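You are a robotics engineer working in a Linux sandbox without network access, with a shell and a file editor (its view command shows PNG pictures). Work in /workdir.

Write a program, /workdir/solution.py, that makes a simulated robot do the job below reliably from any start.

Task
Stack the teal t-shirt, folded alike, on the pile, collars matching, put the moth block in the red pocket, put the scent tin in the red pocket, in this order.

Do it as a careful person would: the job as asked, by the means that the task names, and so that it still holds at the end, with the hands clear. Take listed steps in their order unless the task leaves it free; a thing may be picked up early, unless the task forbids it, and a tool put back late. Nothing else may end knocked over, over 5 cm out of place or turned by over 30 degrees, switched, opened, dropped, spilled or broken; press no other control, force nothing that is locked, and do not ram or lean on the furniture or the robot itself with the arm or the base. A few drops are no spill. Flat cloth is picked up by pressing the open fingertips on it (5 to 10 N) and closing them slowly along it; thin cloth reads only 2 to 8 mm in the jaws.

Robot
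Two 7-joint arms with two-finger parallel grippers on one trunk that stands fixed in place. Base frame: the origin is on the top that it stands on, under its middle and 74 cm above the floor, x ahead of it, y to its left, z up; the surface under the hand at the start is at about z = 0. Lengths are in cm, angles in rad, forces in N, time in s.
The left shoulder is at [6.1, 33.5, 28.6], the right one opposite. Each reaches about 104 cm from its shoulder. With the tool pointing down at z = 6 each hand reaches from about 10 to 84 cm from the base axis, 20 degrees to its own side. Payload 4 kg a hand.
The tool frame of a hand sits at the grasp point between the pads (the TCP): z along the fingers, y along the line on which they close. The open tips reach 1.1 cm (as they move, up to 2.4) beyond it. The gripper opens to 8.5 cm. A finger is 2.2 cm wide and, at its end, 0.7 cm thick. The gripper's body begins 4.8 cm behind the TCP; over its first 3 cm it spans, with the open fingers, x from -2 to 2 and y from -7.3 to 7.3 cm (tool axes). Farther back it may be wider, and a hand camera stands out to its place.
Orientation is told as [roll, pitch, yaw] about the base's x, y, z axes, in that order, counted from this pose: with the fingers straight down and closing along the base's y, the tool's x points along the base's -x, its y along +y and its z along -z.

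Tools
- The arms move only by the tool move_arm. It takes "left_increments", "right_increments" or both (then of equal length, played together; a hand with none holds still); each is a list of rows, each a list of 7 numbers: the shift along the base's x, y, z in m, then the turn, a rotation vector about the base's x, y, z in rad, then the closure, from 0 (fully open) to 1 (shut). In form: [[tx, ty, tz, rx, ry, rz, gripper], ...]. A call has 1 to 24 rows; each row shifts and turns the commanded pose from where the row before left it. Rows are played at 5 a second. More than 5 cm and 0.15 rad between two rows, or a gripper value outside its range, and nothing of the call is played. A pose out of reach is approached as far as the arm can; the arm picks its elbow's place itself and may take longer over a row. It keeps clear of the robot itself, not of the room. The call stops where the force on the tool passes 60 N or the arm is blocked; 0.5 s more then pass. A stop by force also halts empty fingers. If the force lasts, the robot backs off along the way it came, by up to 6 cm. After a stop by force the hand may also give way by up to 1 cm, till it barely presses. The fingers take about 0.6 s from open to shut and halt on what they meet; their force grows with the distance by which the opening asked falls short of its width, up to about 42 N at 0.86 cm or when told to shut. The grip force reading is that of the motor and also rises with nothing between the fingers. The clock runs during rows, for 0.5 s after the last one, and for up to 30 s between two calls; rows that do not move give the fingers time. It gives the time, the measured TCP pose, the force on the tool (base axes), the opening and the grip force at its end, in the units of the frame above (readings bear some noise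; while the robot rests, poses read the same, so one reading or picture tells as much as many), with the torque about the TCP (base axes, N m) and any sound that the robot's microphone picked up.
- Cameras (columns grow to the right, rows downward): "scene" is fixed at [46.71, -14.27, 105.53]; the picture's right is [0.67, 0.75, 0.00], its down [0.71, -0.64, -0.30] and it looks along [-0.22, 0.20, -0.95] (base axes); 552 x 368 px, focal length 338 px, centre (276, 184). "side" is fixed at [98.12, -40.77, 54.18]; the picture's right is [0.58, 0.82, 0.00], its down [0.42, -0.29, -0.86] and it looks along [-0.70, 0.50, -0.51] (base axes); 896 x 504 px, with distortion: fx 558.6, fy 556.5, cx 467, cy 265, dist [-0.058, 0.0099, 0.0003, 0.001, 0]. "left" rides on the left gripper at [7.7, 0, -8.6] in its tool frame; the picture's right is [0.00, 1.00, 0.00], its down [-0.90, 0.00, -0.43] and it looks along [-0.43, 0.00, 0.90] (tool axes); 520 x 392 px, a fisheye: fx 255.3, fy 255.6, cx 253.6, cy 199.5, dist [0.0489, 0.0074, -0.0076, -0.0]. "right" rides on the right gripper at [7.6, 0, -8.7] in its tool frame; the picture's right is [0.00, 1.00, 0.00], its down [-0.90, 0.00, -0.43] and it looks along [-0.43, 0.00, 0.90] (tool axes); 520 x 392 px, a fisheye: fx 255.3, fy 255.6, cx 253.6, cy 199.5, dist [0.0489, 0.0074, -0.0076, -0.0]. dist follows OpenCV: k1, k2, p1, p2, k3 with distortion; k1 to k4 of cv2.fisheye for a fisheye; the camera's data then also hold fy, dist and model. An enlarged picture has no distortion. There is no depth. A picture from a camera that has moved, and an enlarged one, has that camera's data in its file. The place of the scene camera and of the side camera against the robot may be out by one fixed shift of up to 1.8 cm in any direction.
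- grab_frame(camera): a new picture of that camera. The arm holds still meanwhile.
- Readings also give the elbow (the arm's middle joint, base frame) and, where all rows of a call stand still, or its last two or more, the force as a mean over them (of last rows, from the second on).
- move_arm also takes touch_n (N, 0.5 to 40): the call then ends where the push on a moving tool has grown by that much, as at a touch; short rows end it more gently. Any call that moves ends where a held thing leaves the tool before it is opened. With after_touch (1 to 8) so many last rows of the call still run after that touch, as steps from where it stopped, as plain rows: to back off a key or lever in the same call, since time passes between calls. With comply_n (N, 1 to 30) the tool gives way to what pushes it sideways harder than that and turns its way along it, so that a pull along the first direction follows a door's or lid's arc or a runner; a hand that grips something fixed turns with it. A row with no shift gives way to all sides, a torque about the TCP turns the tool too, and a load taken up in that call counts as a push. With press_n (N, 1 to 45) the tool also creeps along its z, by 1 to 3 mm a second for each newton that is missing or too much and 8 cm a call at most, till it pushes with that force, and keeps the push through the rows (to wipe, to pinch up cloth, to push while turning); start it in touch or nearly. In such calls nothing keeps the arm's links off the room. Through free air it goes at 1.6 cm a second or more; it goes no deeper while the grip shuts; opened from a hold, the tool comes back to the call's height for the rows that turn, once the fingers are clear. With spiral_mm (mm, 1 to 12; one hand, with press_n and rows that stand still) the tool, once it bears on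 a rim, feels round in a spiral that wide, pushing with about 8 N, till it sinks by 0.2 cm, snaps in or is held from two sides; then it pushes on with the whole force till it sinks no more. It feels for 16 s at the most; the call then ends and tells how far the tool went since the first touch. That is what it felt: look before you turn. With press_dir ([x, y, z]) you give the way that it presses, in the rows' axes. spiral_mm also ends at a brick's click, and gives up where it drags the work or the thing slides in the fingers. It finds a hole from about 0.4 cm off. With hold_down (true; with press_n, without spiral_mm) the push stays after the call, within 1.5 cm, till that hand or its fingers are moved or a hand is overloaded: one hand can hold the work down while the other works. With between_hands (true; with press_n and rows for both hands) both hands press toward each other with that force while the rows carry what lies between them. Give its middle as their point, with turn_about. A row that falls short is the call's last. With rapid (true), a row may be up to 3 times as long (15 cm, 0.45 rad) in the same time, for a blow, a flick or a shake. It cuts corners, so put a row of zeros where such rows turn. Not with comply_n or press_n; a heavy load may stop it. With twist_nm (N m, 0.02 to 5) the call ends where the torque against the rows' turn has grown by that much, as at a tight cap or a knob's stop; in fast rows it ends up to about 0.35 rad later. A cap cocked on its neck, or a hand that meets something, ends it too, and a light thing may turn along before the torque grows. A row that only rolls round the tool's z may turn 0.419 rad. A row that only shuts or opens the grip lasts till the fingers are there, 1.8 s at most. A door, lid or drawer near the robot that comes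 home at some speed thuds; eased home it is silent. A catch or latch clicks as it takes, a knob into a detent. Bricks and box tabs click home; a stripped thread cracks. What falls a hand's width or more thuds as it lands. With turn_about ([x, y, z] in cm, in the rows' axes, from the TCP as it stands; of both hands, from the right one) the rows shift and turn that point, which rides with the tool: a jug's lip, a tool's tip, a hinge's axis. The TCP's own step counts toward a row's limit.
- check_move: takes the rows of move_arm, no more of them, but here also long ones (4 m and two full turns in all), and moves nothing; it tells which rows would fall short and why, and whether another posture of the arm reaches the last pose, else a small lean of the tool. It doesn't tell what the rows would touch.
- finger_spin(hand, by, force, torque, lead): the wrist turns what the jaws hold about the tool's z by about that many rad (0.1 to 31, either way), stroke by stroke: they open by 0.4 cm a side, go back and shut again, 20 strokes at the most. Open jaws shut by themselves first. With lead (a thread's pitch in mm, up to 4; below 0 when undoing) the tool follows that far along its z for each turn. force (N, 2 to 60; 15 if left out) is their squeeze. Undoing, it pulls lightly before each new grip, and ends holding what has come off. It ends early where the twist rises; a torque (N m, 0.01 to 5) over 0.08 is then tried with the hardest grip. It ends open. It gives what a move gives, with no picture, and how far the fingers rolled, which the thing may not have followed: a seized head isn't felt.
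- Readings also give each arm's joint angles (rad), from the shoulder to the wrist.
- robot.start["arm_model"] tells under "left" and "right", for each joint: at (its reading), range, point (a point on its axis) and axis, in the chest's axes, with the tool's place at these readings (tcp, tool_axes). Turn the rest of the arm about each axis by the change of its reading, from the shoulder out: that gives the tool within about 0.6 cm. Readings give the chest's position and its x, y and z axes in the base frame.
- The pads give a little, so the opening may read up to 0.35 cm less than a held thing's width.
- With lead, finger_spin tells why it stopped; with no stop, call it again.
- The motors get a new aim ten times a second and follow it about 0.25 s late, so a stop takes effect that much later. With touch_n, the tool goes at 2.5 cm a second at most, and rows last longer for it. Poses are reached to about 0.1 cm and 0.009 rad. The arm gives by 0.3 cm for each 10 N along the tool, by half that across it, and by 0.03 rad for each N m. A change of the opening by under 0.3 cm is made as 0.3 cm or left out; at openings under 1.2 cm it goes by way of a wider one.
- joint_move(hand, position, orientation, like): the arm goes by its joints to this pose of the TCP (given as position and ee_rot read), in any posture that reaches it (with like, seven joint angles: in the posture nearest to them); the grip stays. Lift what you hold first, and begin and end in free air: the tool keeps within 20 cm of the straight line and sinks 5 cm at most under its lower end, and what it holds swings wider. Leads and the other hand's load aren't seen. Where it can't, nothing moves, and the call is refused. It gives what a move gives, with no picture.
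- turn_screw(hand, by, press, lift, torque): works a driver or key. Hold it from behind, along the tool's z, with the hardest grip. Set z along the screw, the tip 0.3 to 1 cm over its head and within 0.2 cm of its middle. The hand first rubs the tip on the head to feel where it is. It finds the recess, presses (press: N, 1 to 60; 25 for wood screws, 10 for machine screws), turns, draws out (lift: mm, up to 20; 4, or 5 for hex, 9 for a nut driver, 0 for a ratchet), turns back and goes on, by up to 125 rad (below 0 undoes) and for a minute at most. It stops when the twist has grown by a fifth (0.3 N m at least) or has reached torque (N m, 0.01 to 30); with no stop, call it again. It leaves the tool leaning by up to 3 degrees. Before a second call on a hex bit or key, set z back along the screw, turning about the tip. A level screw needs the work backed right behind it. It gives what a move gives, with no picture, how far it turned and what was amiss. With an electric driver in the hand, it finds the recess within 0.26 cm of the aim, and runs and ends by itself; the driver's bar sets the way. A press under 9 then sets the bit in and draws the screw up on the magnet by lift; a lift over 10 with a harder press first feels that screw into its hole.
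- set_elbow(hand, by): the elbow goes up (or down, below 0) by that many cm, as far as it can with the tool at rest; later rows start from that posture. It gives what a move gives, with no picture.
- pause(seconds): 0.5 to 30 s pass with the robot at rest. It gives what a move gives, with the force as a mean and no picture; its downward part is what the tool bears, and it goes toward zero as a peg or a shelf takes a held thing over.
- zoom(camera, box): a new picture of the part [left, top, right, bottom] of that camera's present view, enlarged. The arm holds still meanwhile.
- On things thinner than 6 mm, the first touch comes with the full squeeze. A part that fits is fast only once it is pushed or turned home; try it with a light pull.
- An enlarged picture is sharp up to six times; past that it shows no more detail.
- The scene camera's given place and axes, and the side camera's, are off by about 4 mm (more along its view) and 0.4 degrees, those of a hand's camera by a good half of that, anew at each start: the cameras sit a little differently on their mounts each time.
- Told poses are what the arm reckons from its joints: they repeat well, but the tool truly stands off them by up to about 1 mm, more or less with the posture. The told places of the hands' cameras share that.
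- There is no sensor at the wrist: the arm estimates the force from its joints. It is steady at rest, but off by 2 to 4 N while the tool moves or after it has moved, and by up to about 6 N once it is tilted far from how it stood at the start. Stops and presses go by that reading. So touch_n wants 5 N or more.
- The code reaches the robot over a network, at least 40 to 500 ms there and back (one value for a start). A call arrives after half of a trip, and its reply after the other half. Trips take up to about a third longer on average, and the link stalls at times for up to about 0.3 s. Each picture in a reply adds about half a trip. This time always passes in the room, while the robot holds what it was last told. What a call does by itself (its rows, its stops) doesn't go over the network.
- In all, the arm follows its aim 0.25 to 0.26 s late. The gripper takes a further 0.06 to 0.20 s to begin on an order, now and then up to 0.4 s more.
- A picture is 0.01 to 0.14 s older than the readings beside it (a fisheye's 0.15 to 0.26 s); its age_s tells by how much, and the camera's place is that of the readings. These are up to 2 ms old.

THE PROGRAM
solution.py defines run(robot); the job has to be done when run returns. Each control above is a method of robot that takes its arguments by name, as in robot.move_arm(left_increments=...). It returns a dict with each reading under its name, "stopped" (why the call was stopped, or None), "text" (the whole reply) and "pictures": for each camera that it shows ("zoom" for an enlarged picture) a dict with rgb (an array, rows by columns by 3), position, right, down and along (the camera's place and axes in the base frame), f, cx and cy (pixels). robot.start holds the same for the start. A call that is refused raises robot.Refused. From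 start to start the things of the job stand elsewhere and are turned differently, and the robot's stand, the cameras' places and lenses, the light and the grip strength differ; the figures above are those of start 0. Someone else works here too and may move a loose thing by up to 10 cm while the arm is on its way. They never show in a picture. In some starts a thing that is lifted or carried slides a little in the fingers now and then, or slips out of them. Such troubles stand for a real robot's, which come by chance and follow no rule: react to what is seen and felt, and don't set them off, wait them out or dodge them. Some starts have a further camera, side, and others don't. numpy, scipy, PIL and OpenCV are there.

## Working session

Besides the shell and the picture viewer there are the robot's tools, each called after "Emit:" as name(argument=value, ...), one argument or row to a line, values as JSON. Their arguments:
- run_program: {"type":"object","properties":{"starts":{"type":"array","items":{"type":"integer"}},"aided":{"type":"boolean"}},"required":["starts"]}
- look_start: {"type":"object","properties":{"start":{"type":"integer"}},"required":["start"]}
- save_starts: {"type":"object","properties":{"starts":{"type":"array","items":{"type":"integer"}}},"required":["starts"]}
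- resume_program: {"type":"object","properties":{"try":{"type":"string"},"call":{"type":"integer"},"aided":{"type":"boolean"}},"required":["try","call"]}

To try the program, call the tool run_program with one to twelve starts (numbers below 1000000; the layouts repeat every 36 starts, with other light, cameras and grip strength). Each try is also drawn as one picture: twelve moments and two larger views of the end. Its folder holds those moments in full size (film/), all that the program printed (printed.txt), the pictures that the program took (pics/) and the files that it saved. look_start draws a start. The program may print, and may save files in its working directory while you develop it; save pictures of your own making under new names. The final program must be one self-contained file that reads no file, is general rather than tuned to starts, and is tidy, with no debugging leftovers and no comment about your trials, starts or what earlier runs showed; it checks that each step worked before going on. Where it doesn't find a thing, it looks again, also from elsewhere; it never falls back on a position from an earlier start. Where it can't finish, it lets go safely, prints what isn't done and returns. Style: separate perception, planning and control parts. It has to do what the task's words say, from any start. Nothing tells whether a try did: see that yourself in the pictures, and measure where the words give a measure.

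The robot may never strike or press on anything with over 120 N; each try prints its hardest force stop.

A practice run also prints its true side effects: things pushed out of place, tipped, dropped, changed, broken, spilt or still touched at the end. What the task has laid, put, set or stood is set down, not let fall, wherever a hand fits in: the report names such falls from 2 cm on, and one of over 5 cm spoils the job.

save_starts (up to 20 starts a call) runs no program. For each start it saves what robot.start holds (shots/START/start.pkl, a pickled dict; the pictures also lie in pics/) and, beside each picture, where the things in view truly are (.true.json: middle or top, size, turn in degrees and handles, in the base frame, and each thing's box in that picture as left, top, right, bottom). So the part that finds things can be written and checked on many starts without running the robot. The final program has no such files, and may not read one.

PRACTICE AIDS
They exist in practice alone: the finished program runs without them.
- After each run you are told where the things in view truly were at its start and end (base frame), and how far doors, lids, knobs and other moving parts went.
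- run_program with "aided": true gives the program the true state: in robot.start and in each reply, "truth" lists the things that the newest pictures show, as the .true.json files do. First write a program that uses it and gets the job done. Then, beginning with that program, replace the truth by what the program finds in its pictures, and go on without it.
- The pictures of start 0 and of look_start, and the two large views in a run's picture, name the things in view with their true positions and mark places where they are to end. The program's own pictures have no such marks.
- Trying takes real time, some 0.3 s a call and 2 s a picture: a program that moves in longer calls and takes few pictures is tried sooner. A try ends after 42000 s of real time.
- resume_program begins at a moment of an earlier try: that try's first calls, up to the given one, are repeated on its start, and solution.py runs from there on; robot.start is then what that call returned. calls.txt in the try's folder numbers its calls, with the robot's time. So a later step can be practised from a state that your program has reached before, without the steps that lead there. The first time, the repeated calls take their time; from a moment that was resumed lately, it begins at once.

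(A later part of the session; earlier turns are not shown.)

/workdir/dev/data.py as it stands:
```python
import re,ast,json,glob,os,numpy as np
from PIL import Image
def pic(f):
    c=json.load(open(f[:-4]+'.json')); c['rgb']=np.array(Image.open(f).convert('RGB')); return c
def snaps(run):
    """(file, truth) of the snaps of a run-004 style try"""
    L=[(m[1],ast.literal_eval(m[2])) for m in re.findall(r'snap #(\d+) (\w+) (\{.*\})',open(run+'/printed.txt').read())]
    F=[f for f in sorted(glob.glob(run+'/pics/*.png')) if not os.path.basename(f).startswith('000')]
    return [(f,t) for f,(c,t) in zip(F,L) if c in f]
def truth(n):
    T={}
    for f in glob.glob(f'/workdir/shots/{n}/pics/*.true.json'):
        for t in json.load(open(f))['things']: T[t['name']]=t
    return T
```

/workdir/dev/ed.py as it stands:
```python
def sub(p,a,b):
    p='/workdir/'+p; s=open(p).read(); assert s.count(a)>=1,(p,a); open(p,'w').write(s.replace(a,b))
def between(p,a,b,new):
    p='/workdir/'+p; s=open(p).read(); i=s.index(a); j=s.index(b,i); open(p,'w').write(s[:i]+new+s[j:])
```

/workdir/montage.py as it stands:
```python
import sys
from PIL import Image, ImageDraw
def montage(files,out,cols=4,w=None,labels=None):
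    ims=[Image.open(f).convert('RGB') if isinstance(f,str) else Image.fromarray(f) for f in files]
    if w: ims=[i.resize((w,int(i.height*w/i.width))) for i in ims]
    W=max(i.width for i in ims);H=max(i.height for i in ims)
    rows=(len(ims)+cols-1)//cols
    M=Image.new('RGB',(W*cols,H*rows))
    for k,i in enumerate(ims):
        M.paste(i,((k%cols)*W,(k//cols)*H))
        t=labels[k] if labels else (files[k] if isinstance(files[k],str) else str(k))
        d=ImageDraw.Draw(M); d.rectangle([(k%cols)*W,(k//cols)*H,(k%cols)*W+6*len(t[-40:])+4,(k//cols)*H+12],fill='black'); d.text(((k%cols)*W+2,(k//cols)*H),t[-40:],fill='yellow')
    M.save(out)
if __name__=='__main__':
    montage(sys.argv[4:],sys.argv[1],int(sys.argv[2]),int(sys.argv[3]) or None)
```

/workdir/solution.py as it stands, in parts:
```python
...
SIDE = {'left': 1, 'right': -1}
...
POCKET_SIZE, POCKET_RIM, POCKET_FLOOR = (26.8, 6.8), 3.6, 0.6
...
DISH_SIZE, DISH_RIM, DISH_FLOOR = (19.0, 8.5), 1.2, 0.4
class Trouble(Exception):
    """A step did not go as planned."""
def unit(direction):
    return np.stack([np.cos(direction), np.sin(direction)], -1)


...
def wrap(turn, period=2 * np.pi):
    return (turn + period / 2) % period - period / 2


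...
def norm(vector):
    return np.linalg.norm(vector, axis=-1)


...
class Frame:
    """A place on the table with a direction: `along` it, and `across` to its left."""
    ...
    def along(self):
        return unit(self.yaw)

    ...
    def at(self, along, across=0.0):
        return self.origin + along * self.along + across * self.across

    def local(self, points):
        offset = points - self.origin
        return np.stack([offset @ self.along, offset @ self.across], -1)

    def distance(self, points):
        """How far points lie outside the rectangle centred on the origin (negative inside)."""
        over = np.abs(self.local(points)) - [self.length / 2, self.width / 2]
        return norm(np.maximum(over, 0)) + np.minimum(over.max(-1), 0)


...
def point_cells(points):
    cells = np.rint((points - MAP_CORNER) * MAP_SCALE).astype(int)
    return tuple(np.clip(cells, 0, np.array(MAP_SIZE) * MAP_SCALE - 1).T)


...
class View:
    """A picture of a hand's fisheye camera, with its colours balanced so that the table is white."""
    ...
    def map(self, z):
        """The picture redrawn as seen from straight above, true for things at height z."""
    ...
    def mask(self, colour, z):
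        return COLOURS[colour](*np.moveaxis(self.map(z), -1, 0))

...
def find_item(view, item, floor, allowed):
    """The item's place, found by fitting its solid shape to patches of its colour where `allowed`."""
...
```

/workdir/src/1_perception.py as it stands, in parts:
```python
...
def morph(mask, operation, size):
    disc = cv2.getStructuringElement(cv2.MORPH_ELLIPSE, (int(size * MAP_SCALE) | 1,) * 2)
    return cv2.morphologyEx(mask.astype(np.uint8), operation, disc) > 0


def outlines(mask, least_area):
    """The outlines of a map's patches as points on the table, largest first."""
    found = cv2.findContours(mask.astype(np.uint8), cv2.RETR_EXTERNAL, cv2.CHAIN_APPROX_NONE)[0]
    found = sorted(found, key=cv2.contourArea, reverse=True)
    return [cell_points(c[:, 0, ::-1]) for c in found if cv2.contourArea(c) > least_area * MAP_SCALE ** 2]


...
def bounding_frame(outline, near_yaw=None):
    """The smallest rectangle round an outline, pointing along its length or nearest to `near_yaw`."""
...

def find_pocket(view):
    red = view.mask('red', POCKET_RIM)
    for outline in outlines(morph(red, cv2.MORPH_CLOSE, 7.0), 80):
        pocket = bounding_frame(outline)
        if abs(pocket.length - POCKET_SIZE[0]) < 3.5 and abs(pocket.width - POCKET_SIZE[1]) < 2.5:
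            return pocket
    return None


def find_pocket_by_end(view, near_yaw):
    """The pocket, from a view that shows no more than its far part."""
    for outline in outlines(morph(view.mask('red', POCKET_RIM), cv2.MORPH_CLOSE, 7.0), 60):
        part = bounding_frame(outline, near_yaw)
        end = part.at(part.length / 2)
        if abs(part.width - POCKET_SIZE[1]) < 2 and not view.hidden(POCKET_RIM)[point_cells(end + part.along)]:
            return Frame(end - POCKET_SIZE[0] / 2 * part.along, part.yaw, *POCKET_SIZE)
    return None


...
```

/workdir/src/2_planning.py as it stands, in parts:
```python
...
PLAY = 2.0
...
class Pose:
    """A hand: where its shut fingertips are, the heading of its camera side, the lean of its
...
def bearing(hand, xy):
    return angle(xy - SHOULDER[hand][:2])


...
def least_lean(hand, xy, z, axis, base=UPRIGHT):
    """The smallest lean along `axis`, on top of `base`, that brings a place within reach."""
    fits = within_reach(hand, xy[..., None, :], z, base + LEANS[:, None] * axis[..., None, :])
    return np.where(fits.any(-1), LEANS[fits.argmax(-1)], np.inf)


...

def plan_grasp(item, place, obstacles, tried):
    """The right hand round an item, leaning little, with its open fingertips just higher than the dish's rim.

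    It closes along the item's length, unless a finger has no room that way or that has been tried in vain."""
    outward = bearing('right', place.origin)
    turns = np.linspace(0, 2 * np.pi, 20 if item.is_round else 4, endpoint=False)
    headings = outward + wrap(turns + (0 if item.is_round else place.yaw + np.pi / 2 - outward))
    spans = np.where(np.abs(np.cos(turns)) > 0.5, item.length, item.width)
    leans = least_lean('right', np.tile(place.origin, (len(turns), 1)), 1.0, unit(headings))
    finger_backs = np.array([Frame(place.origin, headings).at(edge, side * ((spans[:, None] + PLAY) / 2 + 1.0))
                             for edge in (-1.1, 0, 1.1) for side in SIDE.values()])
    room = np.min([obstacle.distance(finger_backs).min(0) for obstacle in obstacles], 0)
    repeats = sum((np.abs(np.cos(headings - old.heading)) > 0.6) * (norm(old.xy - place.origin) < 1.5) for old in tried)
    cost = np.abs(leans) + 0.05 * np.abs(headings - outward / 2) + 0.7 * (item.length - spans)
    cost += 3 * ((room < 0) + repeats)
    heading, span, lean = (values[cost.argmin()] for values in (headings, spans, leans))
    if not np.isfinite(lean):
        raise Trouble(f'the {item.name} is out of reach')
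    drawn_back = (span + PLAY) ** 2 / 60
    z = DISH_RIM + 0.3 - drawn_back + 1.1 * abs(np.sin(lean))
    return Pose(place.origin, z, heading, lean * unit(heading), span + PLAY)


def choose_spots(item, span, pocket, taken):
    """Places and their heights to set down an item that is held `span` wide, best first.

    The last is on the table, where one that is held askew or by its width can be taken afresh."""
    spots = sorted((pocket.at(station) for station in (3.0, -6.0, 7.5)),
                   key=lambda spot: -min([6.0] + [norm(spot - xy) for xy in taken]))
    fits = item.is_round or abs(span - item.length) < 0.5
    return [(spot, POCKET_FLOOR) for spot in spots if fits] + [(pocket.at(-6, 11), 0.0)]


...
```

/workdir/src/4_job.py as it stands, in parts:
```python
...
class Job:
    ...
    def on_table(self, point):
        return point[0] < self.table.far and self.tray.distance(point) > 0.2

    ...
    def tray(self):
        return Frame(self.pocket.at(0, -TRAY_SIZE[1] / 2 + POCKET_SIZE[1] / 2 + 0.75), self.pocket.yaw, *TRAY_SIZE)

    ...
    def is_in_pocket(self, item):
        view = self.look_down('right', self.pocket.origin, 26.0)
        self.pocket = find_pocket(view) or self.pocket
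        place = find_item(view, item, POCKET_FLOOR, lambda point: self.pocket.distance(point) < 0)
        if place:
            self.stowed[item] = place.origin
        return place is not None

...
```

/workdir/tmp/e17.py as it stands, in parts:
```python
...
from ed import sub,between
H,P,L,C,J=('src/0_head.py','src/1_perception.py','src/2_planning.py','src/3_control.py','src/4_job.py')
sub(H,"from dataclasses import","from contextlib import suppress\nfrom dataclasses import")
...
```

```bash
cd /workdir && cat > tmp/f3.py <<'E'
import sys,glob; sys.path[:0]=['/workdir','/workdir/dev']
import data,numpy as np,cv2
from montage import montage
src=open('/workdir/solution.py').read().split('# ====')[0]
S=type(sys)('S'); sys.modules['S']=S; exec(src,S.__dict__)
ims=[];labs=[]
for run,c,ks in (('015_start111',(40.4,-22.1),(6,8,9,10,11,12)),('014_start79',(32.7,-23.9),(14,15,16,17)),('014_start73',(41.8,-15),(6,11))):
    F=sorted(glob.glob(f'/workdir/runs/{run}/pics/*_right.png'))
    for k in ks:
        v=S.View(data.pic(F[k])); i,j=S.point_cells(np.array(c)); m=v.map(1.5)[i-35:i+35,j-35:j+35]; b=v.mask('brick',1.5)[i-35:i+35,j-35:j+35]; r=v.mask('red',1.5)[i-35:i+35,j-35:j+35]
        im=np.hstack([(m*205).clip(0,255),np.dstack([r*255,b*255,b*0])]).astype(np.uint8); ims.append(cv2.resize(im,None,fx=3,fy=3,interpolation=cv2.INTER_NEAREST))
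        p=S.find_item(v,S.BLOCK,.4,lambda p:S.norm(p-c)<6); labs.append(f"{run[-3:]} {F[k][-13:-10]} {p and p.origin.round(1)}"); print(labs[-1],v.origin.round())
montage(ims,'/workdir/tmp/m.png',3,None,labs)
E
python3 tmp/f3.py
```

```text
111 030 [ 40.1 -21.8] [ 57. -23.  38.]
111 036 [ 40.9 -21.5] [ 27. -38.  47.]
111 039 [ 40.7 -21.7] [ 32. -28.  48.]
111 041 [ 40.4 -21.5] [ 51. -35.  48.]
111 044 [ 41.  -21.1] [ 29. -52.  48.]
111 047 [ 40.4 -22.3] [ 25. -12.  48.]
t79 073 [ 32.6 -23.8] [ 50. -23.  38.]
t79 076 [ 32.8 -24.1] [ 32. -16.  21.]
t79 080 [ 33.6 -23.6] [ 38. -24.  48.]
t79 082 [ 33.2 -23.8] [ 32. -28.  48.]
t73 031 [ 40.5 -14.7] [ 56. -18.  38.]
t73 044 [ 41.9 -17. ] [43. -6. 21.]
```

View /workdir/tmp/m.png

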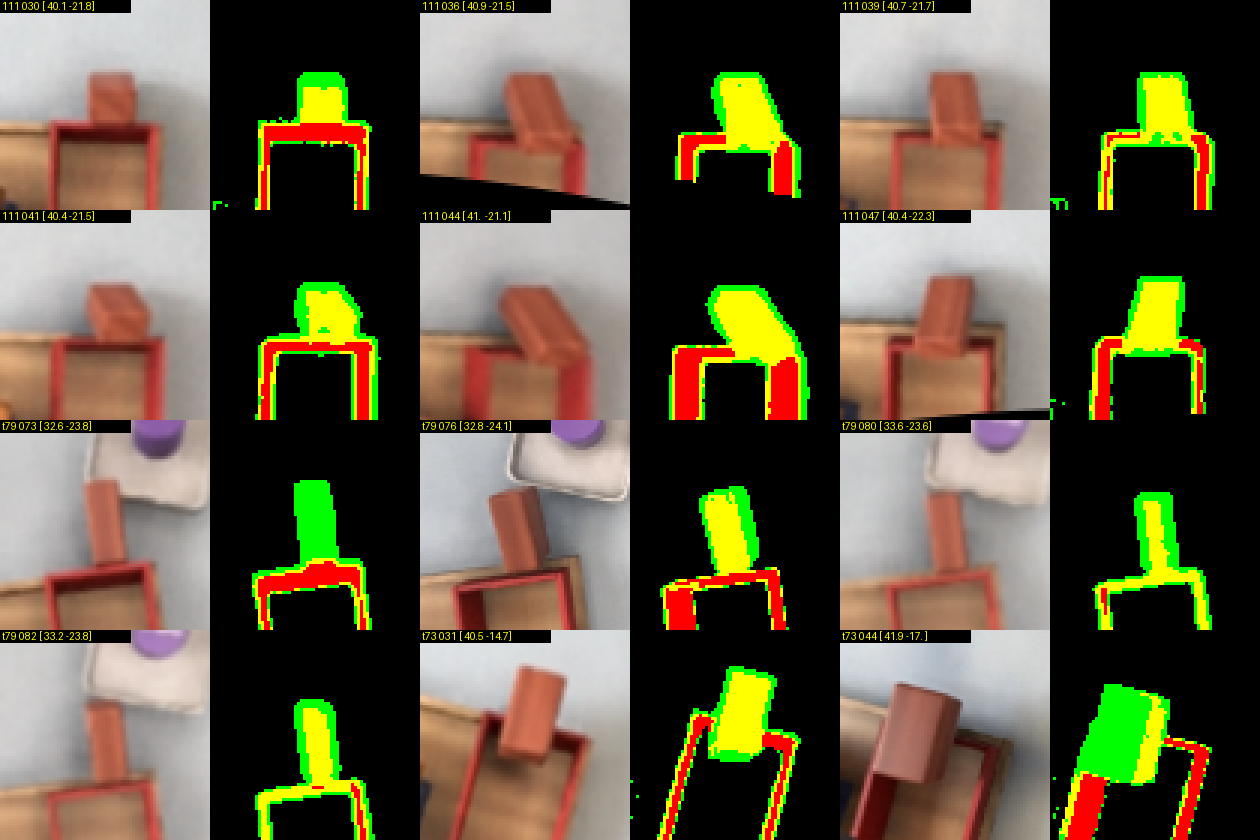

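```bash
cd /workdir && python3 - <<'E'
import sys; sys.path[:0]=['dev']
from ed import *
between('src/1_perception.py',"def find_pocket(view):","def find_pocket_by_end",'''def find_pocket(view):
    """The pocket, pointing away from the robot. The block may lie against its near end and lengthen it."""
    for outline in outlines(morph(view.mask('red', POCKET_RIM), cv2.MORPH_CLOSE, 7.0), 80):
        pocket = bounding_frame(outline)
        excess = pocket.length - POCKET_SIZE[0]
        if abs(excess) < 3.5 and abs(pocket.width - POCKET_SIZE[1]) < 2.5:
            return Frame(pocket.at(max(excess, 0) / 2), pocket.yaw, *POCKET_SIZE)
    return None


''')
between('src/2_planning.py',"def plan_grasp(","def choose_spots",'''def plan_grasp(item, place, obstacles, tried):
    """The right hand round an item, leaning little, with its open fingertips just higher than the dish's rim.

    It closes on the item's middle along its length, unless a finger has no room or that has been tried in vain."""
    grid = np.meshgrid(np.linspace(0, 2 * np.pi, 20 if item.is_round else 4, endpoint=False), [0, -0.9, 0.9])
    turns, shifts = (values.ravel() for values in grid)
    outward = bearing('right', place.origin)
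    headings = outward + wrap(turns + (0 if item.is_round else place.yaw + np.pi / 2 - outward))
    hands = Frame(place.origin + shifts[:, None] * unit(headings), headings)
    gaps = np.where(np.abs(np.cos(turns)) > 0.5, item.length, item.width) + PLAY
    leans = least_lean('right', hands.origin, 1.0, hands.along)
    finger_backs = np.array([hands.at(edge, side * (gaps[:, None] / 2 + 1.0))
                             for edge in (-1.1, 0, 1.1) for side in SIDE.values()])
    room = np.min([obstacle.distance(finger_backs).min(0) for obstacle in obstacles], 0)
    repeats = sum((np.abs(np.cos(headings - old.heading)) > 0.6) * (norm(old.xy - place.origin) < 1.5) for old in tried)
    cost = np.abs(leans) + 0.05 * np.abs(headings - outward / 2) - 0.7 * gaps + 2 * np.abs(shifts) + 3 * repeats
    cost[room < 0] = np.inf
    best = cost.argmin()
    if not np.isfinite(cost[best]):
        raise Trouble(f'the fingers cannot get at the {item.name}')
    drawn_back = gaps[best] ** 2 / 60
    z = DISH_RIM + 0.3 - drawn_back + 1.1 * abs(np.sin(leans[best]))
    return Pose(hands.origin[best], z, headings[best], leans[best] * hands.along[best], gaps[best])


''')
J='src/4_job.py'
sub(J,"lambda point: self.pocket.distance(point) < 0)","lambda point: self.pocket.distance(point) < -0.7)")
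sub(J,"return point[0] < self.table.far and self.tray.distance(point) > 0.2","return point[0] < self.table.far and self.tray.distance(point) > -0.3")
E
python3 dev/build.py dev dev/v0.py; cat > tmp/f4.py <<'E'
import sys,glob; sys.path[:0]=['/workdir','/workdir/dev']
import data,numpy as np
src=open('/workdir/solution.py').read().split('# ====')[0]
S=type(sys)('S'); sys.modules['S']=S; exec(src,S.__dict__)
for run in sys.argv[1:]:
    n=int(run.split('start')[-1])%36; T=data.truth(n).get('red pocket') or {3:dict(top=[55.6,-22.8],yaw=89),4:dict(top=[54.9,-30.3],yaw=81),7:dict(top=[49.2,-22.7],yaw=97)}[n]
    P=S.Frame(np.array(T['top'][:2]),np.radians(T['yaw']-90)); out=[]
    for f in sorted(glob.glob(f'/workdir/runs/{run}/pics/*_right.png'))[1:24]:
        p=data.pic(f)
        if p['position'][2]<36 or p['along'][2]>-.8: continue
        k=S.find_pocket(S.View(p)); out.append(f"{f[-13:-10]}:"+('-' if not k else '%.1f,%.1f,%.0f'%(*P.local(k.origin),np.degrees(k.yaw-P.yaw))))
    print(run[4:],*out)
E
python3 tmp/f4.py 015_start111 014_start79 014_start73 013_start45 013_start40 013_start46 013_start54 013_start49 | cut -c1-330
```

```text
start111 005:- 007:-0.1,-0.2,-0 010:0.1,-0.2,-1 016:-0.1,0.0,-1 030:-0.4,0.0,-0 036:- 039:- 041:-0.3,-0.3,-1 044:- 047:- 049:-0.6,0.3,-1 052:-0.1,-1.0,-0 056:-0.4,0.0,-1 062:- 065:- 067:-0.3,-0.2,-1 070:- 073:- 075:-0.5,0.3,-1 078:-0.1,-1.1,0
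start79 005:- 007:0.2,-0.2,0 009:0.3,-0.3,0 015:0.3,0.0,0 029:- 035:- 047:-0.0,-0.0,0 061:- 073:-0.1,0.0,1 080:-3.7,0.0,1 082:- 084:0.1,-0.4,1 087:-6.5,-0.9,1 090:- 092:- 095:- 098:-0.1,0.1,0
start73 005:- 007:-0.0,-0.5,-0 009:0.0,-0.3,-1 016:- 031:- 037:- 039:- 041:-0.2,-0.5,-0 048:-0.1,-0.0,-0 050:- 052:-0.1,-0.5,-0 059:-0.2,-0.0,-0 061:- 063:-0.2,-0.5,-0 070:-0.1,-0.1,-0 072:- 074:0.0,-0.7,-0 077:-
start45 005:-0.4,-0.2,0 007:-0.2,-0.4,0 110:-0.2,-0.4,0 122:- 135:-0.3,-0.6,-0 137:-0.2,-0.0,0 151:-0.3,0.0,0 153:-0.3,0.0,0 166:-0.3,0.0,0
start40 005:- 007:0.1,0.2,-0 009:0.2,-0.1,-0 115:0.3,-0.1,-0 126:- 140:0.1,-0.2,-0 142:0.2,0.3,-0 154:0.2,0.3,-0 157:0.2,0.3,-0 170:0.3,0.3,0
start46 005:-1.8,-0.3,-0 007:-0.0,-0.7,0 010:-0.7,-1.2,0 013:- 015:0.2,-0.0,0 018:0.1,-0.4,0 123:0.1,-0.5,-0 135:- 148:0.0,-0.6,0 150:0.1,-0.0,-0 164:0.1,-0.1,-0 166:0.1,-0.1,-0 179:0.1,-0.1,-0
start54 005:-1.4,0.1,-0 007:0.3,-0.3,-0 009:0.1,-0.6,-0 115:0.1,-0.6,-0 127:- 141:0.0,-0.8,-1 143:-0.0,-0.3,-0 156:0.1,-0.3,-1 158:0.1,-0.3,-1 173:0.1,-0.3,-1
start49 005:-0.2,0.2,0 007:0.0,-0.4,0 112:0.1,-0.3,0 124:- 137:-0.1,-0.4,0 139:-0.0,0.1,0 153:-0.0,0.1,0 155:-0.0,0.1,0 168:-0.1,0.1,0
```

```bash
cd /workdir && ls && wc -l src/*.py && cat dev/build.py && cat dev/mockall.sh
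```

```text
dev
montage.py
pics
runs
shots
solution.py
src
start0
tmp
   96 src/0_head.py
  314 src/1_perception.py
  497 src/2_planning.py
  144 src/3_control.py
  416 src/4_job.py
 1467 total
"""build.py final | dev [variants.py]"""
import sys,glob,re
s=''.join(open(f).read() for f in sorted(glob.glob('/workdir/src/[0-9]_*.py')))
if sys.argv[1]=='dev': s+=open('/workdir/dev/tail.py').read().replace('#VARIANTS#',open(sys.argv[2]).read() if len(sys.argv)>2 else '')
else:
    s=re.sub(r" +self\.hook\(.*\)\n","",s).replace("    def hook(self, name):\n        pass\n\n",""); assert 'hook' not in s
open('/workdir/solution.py','w').write(s)
cd /workdir; (for i in ${@:-$(seq 0 19)}; do echo $i; done | xargs -P2 -I{} sh -c 'python3 dev/mock2.py {} > tmp/mock_{}.txt 2>&1'); for i in ${@:-$(seq 0 19)}; do cat tmp/mock_$i.txt; done | grep -v "'arms') [12]" | grep -v "mast') [23]" | grep -v -E "RuntimeWarn|dq\*=" | sed 's/misfits.*print 0.0 | //' | cut -c1-700
```

```bash
cd /workdir && cat src/0_head.py src/1_perception.py
```

```text
"""Fold the teal t-shirt onto the pile, then put the moth block and the scent tin in the red pocket.

The shirt is shaken out by its cuffs, laid face down by its hem, folded in at both sides and
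doubled over with the collar on top. Then it is lifted by its fold and trailed onto the pile.
Lengths are in cm and angles in rad, in the robot's base frame.
"""
from contextlib import suppress
from dataclasses import dataclass, field, replace

import cv2
import numpy as np
from scipy.optimize import least_squares
from scipy.spatial.transform import Rotation

HANDS = ('left', 'right')
SIDE = {'left': 1, 'right': -1}
OTHER = {'left': 'right', 'right': 'left'}
SHOULDER = {'left': np.array([6.0, 33.5, 28.6]), 'right': np.array([6.0, -33.5, 28.6])}
UPPER_ARM, FOREARM, WRIST_TO_TIP, TCP_TO_TIP = 42.1, 31.4, 33.35, 2.4
ARM_RADIUS, WRIST_TURN, FULL_GAP = 4.6, 2.88, 8.5
KNUCKLE_HEIGHT, KNUCKLE_SPAN = 9.0, 11.8

SHIRT_LENGTH, CUFF_SPAN, HEM_SPAN, SLEEVE_STATION = 43.5, 40.3, 30.9, 28.0
SHIRT_SHAPE = ((-4.5, 15), (0, 16), (21, 16), (23, 20.5), (31, 22), (36, 18), (SHIRT_LENGTH, 6))
PILE_LENGTH, PILE_WIDTH, PILE_TOP = 22.9, 18.9, 4.8
POCKET_SIZE, POCKET_RIM, POCKET_FLOOR = (26.8, 6.8), 3.6, 0.6
TRAY_SIZE = (28.3, 32.0)
DISH_SIZE, DISH_RIM, DISH_FLOOR = (19.0, 8.5), 1.2, 0.4


class Trouble(Exception):
    """A step did not go as planned."""


def unit(direction):
    return np.stack([np.cos(direction), np.sin(direction)], -1)


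def angle(vector):
    return np.arctan2(vector[..., 1], vector[..., 0])


def wrap(turn, period=2 * np.pi):
    return (turn + period / 2) % period - period / 2


def perp(vector):
    return np.stack([-vector[..., 1], vector[..., 0]], -1)


def norm(vector):
    return np.linalg.norm(vector, axis=-1)


@dataclass
class Frame:
    """A place on the table with a direction: `along` it, and `across` to its left."""
    origin: np.ndarray
    yaw: float
    length: float = 0.0
    width: float = 0.0

    @property
    def along(self):
        return unit(self.yaw)

    @property
    def across(self):
        return perp(self.along)

    def at(self, along, across=0.0):
        return self.origin + along * self.along + across * self.across

    def local(self, points):
        offset = points - self.origin
        return np.stack([offset @ self.along, offset @ self.across], -1)

    def distance(self, points):
        """How far points lie outside the rectangle centred on the origin (negative inside)."""
        over = np.abs(self.local(points)) - [self.length / 2, self.width / 2]
        return norm(np.maximum(over, 0)) + np.minimum(over.max(-1), 0)


@dataclass(frozen=True)
class Item:
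    name: str
    colour: str
    length: float
    width: float
    height: float
    is_round: bool
    label_width: float


BLOCK = Item('moth block', 'brick', 5.0, 3.0, 2.2, False, 0.0)
TIN = Item('scent tin', 'purple', 3.6, 3.6, 2.4, True, 1.0)


# ----------------------------------------------------------------------------- perception

MAP_CORNER, MAP_SIZE, MAP_SCALE = np.array([-5.0, -85.0]), (95, 165), 5

COLOURS = {
    'teal': lambda r, g, b: (g - r > 0.2 * (g + r) + 0.015) & (b < 1.45 * g),
    'yellow': lambda r, g, b: (g > 0.82 * r) & (g < 1.15 * r) & (b < 0.68 * g) & (g > 0.45),
    'orange': lambda r, g, b: (g > 0.52 * r) & (g < 0.72 * r) & (b < 0.48 * r) & (r > 0.55),
    'red': lambda r, g, b: (g < 0.56 * r) & (np.abs(g - b) < 0.15 * r) & (r > 0.2),
    'brick': lambda r, g, b: (b * r > g * (g + 0.12 * r)) & (g > 0.42 * r) & (g < 0.84 * r) & (b < g) & (r > 0.2),
    'purple': lambda r, g, b: (b > 1.25 * g) & (r > 1.08 * g) & (b > 0.85 * r) & (b > 0.2),
    'table': lambda r, g, b: (r < 1.2 * b) & (r > 0.6 * b) & (np.abs(2 * g - r - b) < 0.2 * g) & (g > 0.45),
    'dark': lambda r, g, b: (np.maximum(g, b) < 0.36) & (np.abs(g - r) < 0.05),
}


def cell_points(cells):
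    return MAP_CORNER + np.asarray(cells, float) / MAP_SCALE


def point_cells(points):
    cells = np.rint((points - MAP_CORNER) * MAP_SCALE).astype(int)
    return tuple(np.clip(cells, 0, np.array(MAP_SIZE) * MAP_SCALE - 1).T)


def morph(mask, operation, size):
    disc = cv2.getStructuringElement(cv2.MORPH_ELLIPSE, (int(size * MAP_SCALE) | 1,) * 2)
    return cv2.morphologyEx(mask.astype(np.uint8), operation, disc) > 0


def outlines(mask, least_area):
    """The outlines of a map's patches as points on the table, largest first."""
    found = cv2.findContours(mask.astype(np.uint8), cv2.RETR_EXTERNAL, cv2.CHAIN_APPROX_NONE)[0]
    found = sorted(found, key=cv2.contourArea, reverse=True)
    return [cell_points(c[:, 0, ::-1]) for c in found if cv2.contourArea(c) > least_area * MAP_SCALE ** 2]


def area(outline):
    return cv2.contourArea(outline.astype(np.float32))


def bounding_frame(outline, near_yaw=None):
    """The smallest rectangle round an outline, pointing along its length or nearest to `near_yaw`."""
    centre, (first, second), degrees = cv2.minAreaRect(outline.astype(np.float32))
    yaw = np.radians(degrees)
    if near_yaw is None:
        yaw = wrap(yaw if first > second else yaw + np.pi / 2, np.pi)
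    else:
        yaw = near_yaw + wrap(yaw - near_yaw, np.pi / 2)
    return Frame(np.array(centre), yaw, np.ptp(outline @ unit(yaw)), np.ptp(outline @ perp(unit(yaw))))


class View:
    """A picture of a hand's fisheye camera, with its colours balanced so that the table is white."""

    def __init__(self, picture):
        self.origin = np.array(picture['position'], float)
        self.axes = np.array([picture[key] for key in ('right', 'down', 'along')], float)
        self.focal = np.array([picture['f'], picture['fy']])
        self.centre = np.array([picture['cx'], picture['cy']]) - 0.5
        self.lens = np.array([1.0, *picture['dist']])[::-1]
        rgb = np.asarray(picture['rgb'], np.float32)
        samples = rgb.reshape(-1, 3)[::7]
        high = samples.max(1)
        pale = samples[(samples.min(1) > 0.68 * high) & (high > 110)]
        white = np.median(pale, 0) if len(pale) > 200 else np.full(3, 200, np.float32)
        self.rgb = cv2.GaussianBlur(rgb / white, (3, 3), 0.6)
        self.maps = {}

    def pixels(self, points):
        local = (points - self.origin) @ self.axes.T
        radius = norm(local[..., :2]) + 1e-9
        off_axis = np.arctan2(radius, local[..., 2])
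        bent = np.where(off_axis < 1.12, off_axis * np.polyval(self.lens, off_axis ** 2), 100.0)
        return self.centre + self.focal * local[..., :2] * (bent / radius)[..., None]

    def onto(self, points, z):
        """Where points in space seem to lie on the level plane at height z."""
        rays = points - self.origin
        return self.origin[:2] + rays[..., :2] * ((z - self.origin[2]) / rays[..., 2:])

    def map(self, z):
        """The picture redrawn as seen from straight above, true for things at height z."""
        if z not in self.maps:
            cells = np.moveaxis(np.indices(np.array(MAP_SIZE) * MAP_SCALE), 0, -1)
            points = np.dstack([cell_points(cells), np.full(cells.shape[:2], z)])
            where = self.pixels(points).astype(np.float32)
            self.maps[z] = cv2.remap(self.rgb, where[..., 0], where[..., 1], cv2.INTER_LINEAR)
        return self.maps[z]

    def mask(self, colour, z):
        return COLOURS[colour](*np.moveaxis(self.map(z), -1, 0))

    def hidden(self, z):
        """What lies outside the picture or behind a gripper."""
        return morph(morph(self.mask('dark', z), cv2.MORPH_OPEN, 1.5), cv2.MORPH_DILATE, 1.0)

    def sees_whole(self, outline, z):
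        return self.hidden(z)[point_cells(outline)].sum() < 5


def find_table_edge(view, axis):
    """Where the table ends ahead (axis 0) or to the left (axis 1), as far as this view shows."""
    top = morph(view.mask('table', 0.0) | view.mask('teal', 0.0), cv2.MORPH_CLOSE, 1.5)
    outline = outlines(morph(top, cv2.MORPH_OPEN, 3.0), 100)[0]
    sideways = outline[:, 1 - axis] - view.origin[1 - axis]
    bands = [outline[np.abs(sideways - offset) < 1, axis] for offset in range(-16, 17, 4)]
    return float(np.median([band.max() for band in bands if len(band)]))


def find_pile(view):
    """The top shirt of the pile, pointing from its collar, at the robot's end, to its fold."""
    z = PILE_TOP - 0.6
    red, _, blue = np.moveaxis(view.map(z), -1, 0)
    orange = view.mask('orange', z)
    core = morph(orange, cv2.MORPH_OPEN, 6.0)
    if not core.any():
        return None
    paleness = blue / (red + 1e-6)
    for limit in np.percentile(paleness[core], (40, 15, 3)) + 0.06:
        mask = morph(orange & (paleness < limit), cv2.MORPH_CLOSE, 0.6)
        body = morph(morph(mask, cv2.MORPH_OPEN, 5.0), cv2.MORPH_DILATE, 2.5)
        for outline in outlines(morph(mask & body, cv2.MORPH_OPEN, 1.0), 200):
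            pile = bounding_frame(outline)
            if 19 < pile.length < 25 and 15 < pile.width < 21 and area(outline) > 0.8 * pile.length * pile.width:
                return Frame(pile.at(-0.3), pile.yaw, PILE_LENGTH, PILE_WIDTH)
    return None


def find_pocket(view):
    """The pocket, pointing away from the robot. The block may lie against its near end and lengthen it."""
    for outline in outlines(morph(view.mask('red', POCKET_RIM), cv2.MORPH_CLOSE, 7.0), 80):
        pocket = bounding_frame(outline)
        excess = pocket.length - POCKET_SIZE[0]
        if abs(excess) < 3.5 and abs(pocket.width - POCKET_SIZE[1]) < 2.5:
            return Frame(pocket.at(max(excess, 0) / 2), pocket.yaw, *POCKET_SIZE)
    return None


def find_pocket_by_end(view, near_yaw):
    """The pocket, from a view that shows no more than its far part."""
    for outline in outlines(morph(view.mask('red', POCKET_RIM), cv2.MORPH_CLOSE, 7.0), 60):
        part = bounding_frame(outline, near_yaw)
        end = part.at(part.length / 2)
        if abs(part.width - POCKET_SIZE[1]) < 2 and not view.hidden(POCKET_RIM)[point_cells(end + part.along)]:
            return Frame(end - POCKET_SIZE[0] / 2 * part.along, part.yaw, *POCKET_SIZE)
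    return None


def solid_points(item, place, floor):
    """Points whose hull is the item, standing at `place` on a surface at height `floor`."""
    if item.is_round:
        ring = place.origin + item.width / 2 * unit(np.linspace(0, 2 * np.pi, 24, endpoint=False))
    else:
        ring = np.array([place.at(a * item.length / 2, b * item.width / 2) for a in (-1, 1) for b in (-1, 1)])
    return np.vstack([np.c_[ring, np.full(len(ring), z)] for z in (floor, floor + item.height)])


def find_item(view, item, floor, allowed):
    """The item's place, found by fitting its solid shape to patches of its colour where `allowed`."""
    z = floor + item.height / 2
    directions = unit(np.linspace(0, 2 * np.pi, 24, endpoint=False))
    mask = morph(morph(view.mask(item.colour, z), cv2.MORPH_OPEN, 0.6), cv2.MORPH_CLOSE, item.label_width)
    mask &= morph(morph(mask, cv2.MORPH_OPEN, 1.8), cv2.MORPH_DILATE, 1.0)
    best, least_error = None, 0.75
    for outline in outlines(mask, 0.5 * item.length * item.width):
        rough = bounding_frame(outline)
        if rough.length > 2.5 * item.length or not allowed(rough.origin) or not view.sees_whole(outline, z):
            continue
        extents = (outline @ directions.T).max(0)

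        def misfit(guess):
            shape = view.onto(solid_points(item, Frame(guess[:2], guess[2]), floor), z)
            return (shape @ directions.T).max(0) + guess[3] - extents

        for turn in (0.0, np.pi / 2):
            fit = least_squares(misfit, [*rough.origin, rough.yaw + turn, 0.0],
                                bounds=([-np.inf] * 3 + [-0.4], [np.inf] * 3 + [0.3]))
            error = np.sqrt(np.mean(fit.fun ** 2))
            if error < least_error:
                best, least_error = Frame(fit.x[:2], fit.x[2], item.length, item.width), error
    return best


def shirt_mask(view, z):
    return morph(view.mask('teal', z), cv2.MORPH_OPEN, 0.5)


def find_shirt(view, z):
    """The teal shirt's outline, with its yellow print counted in."""
    teal = shirt_mask(view, z)
    printed = morph(view.mask('yellow', z), cv2.MORPH_OPEN, 1.0) & morph(teal, cv2.MORPH_DILATE, 6.0)
    found = outlines(teal | (morph(teal | printed, cv2.MORPH_CLOSE, 1.5) & morph(printed, cv2.MORPH_DILATE, 2.0)), 80)
    return found[0] if found else None


def shows_front(view, outline, z):
    """Whether the print on the shirt's front lies on top."""
    inside = np.zeros(view.map(z).shape[:2], np.uint8)
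    cv2.fillPoly(inside, [np.stack(point_cells(outline)[::-1], -1).astype(np.int32)], 1)
    return (view.mask('yellow', z) & (inside > 0)).sum() > 18 * MAP_SCALE ** 2


def find_tips(outline, hem, loose_side):
    """Two tips to shake the shirt out by, each pointing into the cloth.

    They are the sleeves if the hem is known, else the tip that hung lowest and the one farthest from it."""
    if hem:
        points = [corner_of(outline, hem, 1, side) for side in SIDE.values()]
    else:
        spans = norm(outline[:, None] - outline[None])
        first = np.argmax(outline @ loose_side + 0.3 * spans.max(1))
        points = outline[[first, spans[first].argmax()]]
    tips = [Frame(point, angle(outline[norm(outline - point) < 3.0].mean(0) - point)) for point in points]
    return sorted(tips, key=lambda tip: tip.origin.sum())


def fit_edge(points):
    """Offset, slope and scatter of a nearly level run of points (position, height)."""
    slope, offset = np.polyfit(points[:, 0], points[:, 1], 1)
    misses = np.abs(points[:, 1] - offset - slope * points[:, 0])
    kept = points[misses <= np.percentile(misses, 80)]
    slope, offset = np.polyfit(kept[:, 0], kept[:, 1], 1)
    return offset, slope, misses.std()


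def side_edges(outline, frame, first, last):
    """The left and right edges of the outline between two stations along a frame."""
    local = frame.local(outline)
    stations = np.arange(first, last, 0.5)
    cuts = [(station, local[np.abs(local[:, 0] - station) < 0.3, 1]) for station in stations]
    cuts = [(station, cut.max(), cut.min()) for station, cut in cuts if len(cut)]
    return np.array(cuts).reshape(-1, 3)


def find_hem(outline, near_yaw, depth):
    """The straight end of a lying shirt whose sides run straight for `depth`, pointing to its collar."""
    hem = Frame(outline.mean(0), near_yaw)
    for _ in range(3):
        local = hem.local(outline)
        edges = side_edges(outline, hem, local[:, 0].min() + 4, local[:, 0].min() + depth)
        if len(edges) < 10:
            return None
        offset, slope, _ = fit_edge(np.c_[edges[:, 0], edges[:, 1:].mean(1)])
        hem = Frame(hem.at(0, offset), hem.yaw + np.arctan(slope), width=np.median(edges[:, 1] - edges[:, 2]))
    local = hem.local(outline)
    end = local[(local[:, 0] < local[:, 0].min() + 5) & (np.abs(local[:, 1]) < hem.width / 2 - 2.5)]
    if len(end) < 20 or np.ptp(end[:, 1]) < hem.width - 7:
        return None
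    offset, slope, scatter = fit_edge(end[:, ::-1])
    if abs(slope) > 0.25 or scatter > 0.7:
        return None
    return Frame(hem.at(offset), hem.yaw, local[:, 0].max() - offset, hem.width)


def find_open_hem(outline):
    """The hem of a shirt that lies mostly open, whichever way round: the straight end that fits best."""
    best, least_misfit = None, 3.2
    for yaw in np.arange(0, 2 * np.pi, 0.4):
        hem = find_hem(outline, yaw, 13)
        if hem and 28 < hem.width < 35:
            along, across = hem.local(outline).T
            beyond = np.maximum(np.abs(across) - np.interp(along, *zip(*SHIRT_SHAPE)), 0).mean()
            span = norm(corner_of(outline, hem, -1, 1) - corner_of(outline, hem, -1, -1))
            misfit = abs(span - HEM_SPAN) + 3 * beyond
            if misfit < least_misfit:
                best, least_misfit = hem, misfit
    return best


def find_packet(outline, near_yaw):
    """The doubled shirt, pointing from its collar's tips to its fold."""
    fold = find_hem(outline, near_yaw + np.pi, 17)
    return fold and replace(fold, origin=fold.at(fold.length), yaw=fold.yaw - np.pi)


def extreme_point(outline, direction):
    return outline[np.argmax(outline @ unit(direction))]


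def corner_of(outline, frame, end, side):
    """The corner at the frame's back (end -1) or front (end 1), on its left (side 1) or right."""
    return extreme_point(outline, frame.yaw + side * (np.pi / 2 - end * 0.65))


def find_fault(view, pile):
    """What is wrong with the way that the shirt lies on the pile, if anything."""
    z = PILE_TOP + 0.8
    outline = find_shirt(view, z)
    if outline is None:
        return 'it is not on the pile'
    local = pile.local(outline)
    overhang = np.array([-local.min(0), local.max(0)]) - [pile.length / 2, pile.width / 2]
    if np.abs(overhang).max() > 2.5 or np.abs(overhang.sum(0)).max() > 2.5:
        return 'its edges do not match those of the pile'
    edges = np.abs(side_edges(outline, pile, -7, 9)[:, 1:])
    box = bounding_frame(outline)
    if (edges.max(0) - np.median(edges, 0)).max() > 2.0 or area(outline) < 0.8 * box.length * box.width:
        return 'it is not square'
    if not shows_front(view, outline, z):
        return 'its front is not on top'
    return None


def still_there(view, outline, point, z):
    """Whether the cloth round a point still lies as its outline says."""
    offsets = np.stack(np.meshgrid(*[np.arange(-3, 3.1, 0.5)] * 2), -1).reshape(-1, 2)
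    probes = point + offsets[norm(offsets) <= 3]
    depth = np.array([cv2.pointPolygonTest(outline.astype(np.float32), tuple(p.tolist()), True) for p in probes])
    cells = point_cells(probes)
    telling = (np.abs(depth) > 0.9) & ~view.hidden(z)[cells]
    return not telling.any() or np.mean((shirt_mask(view, z)[cells] != (depth > 0))[telling]) < 0.2
```

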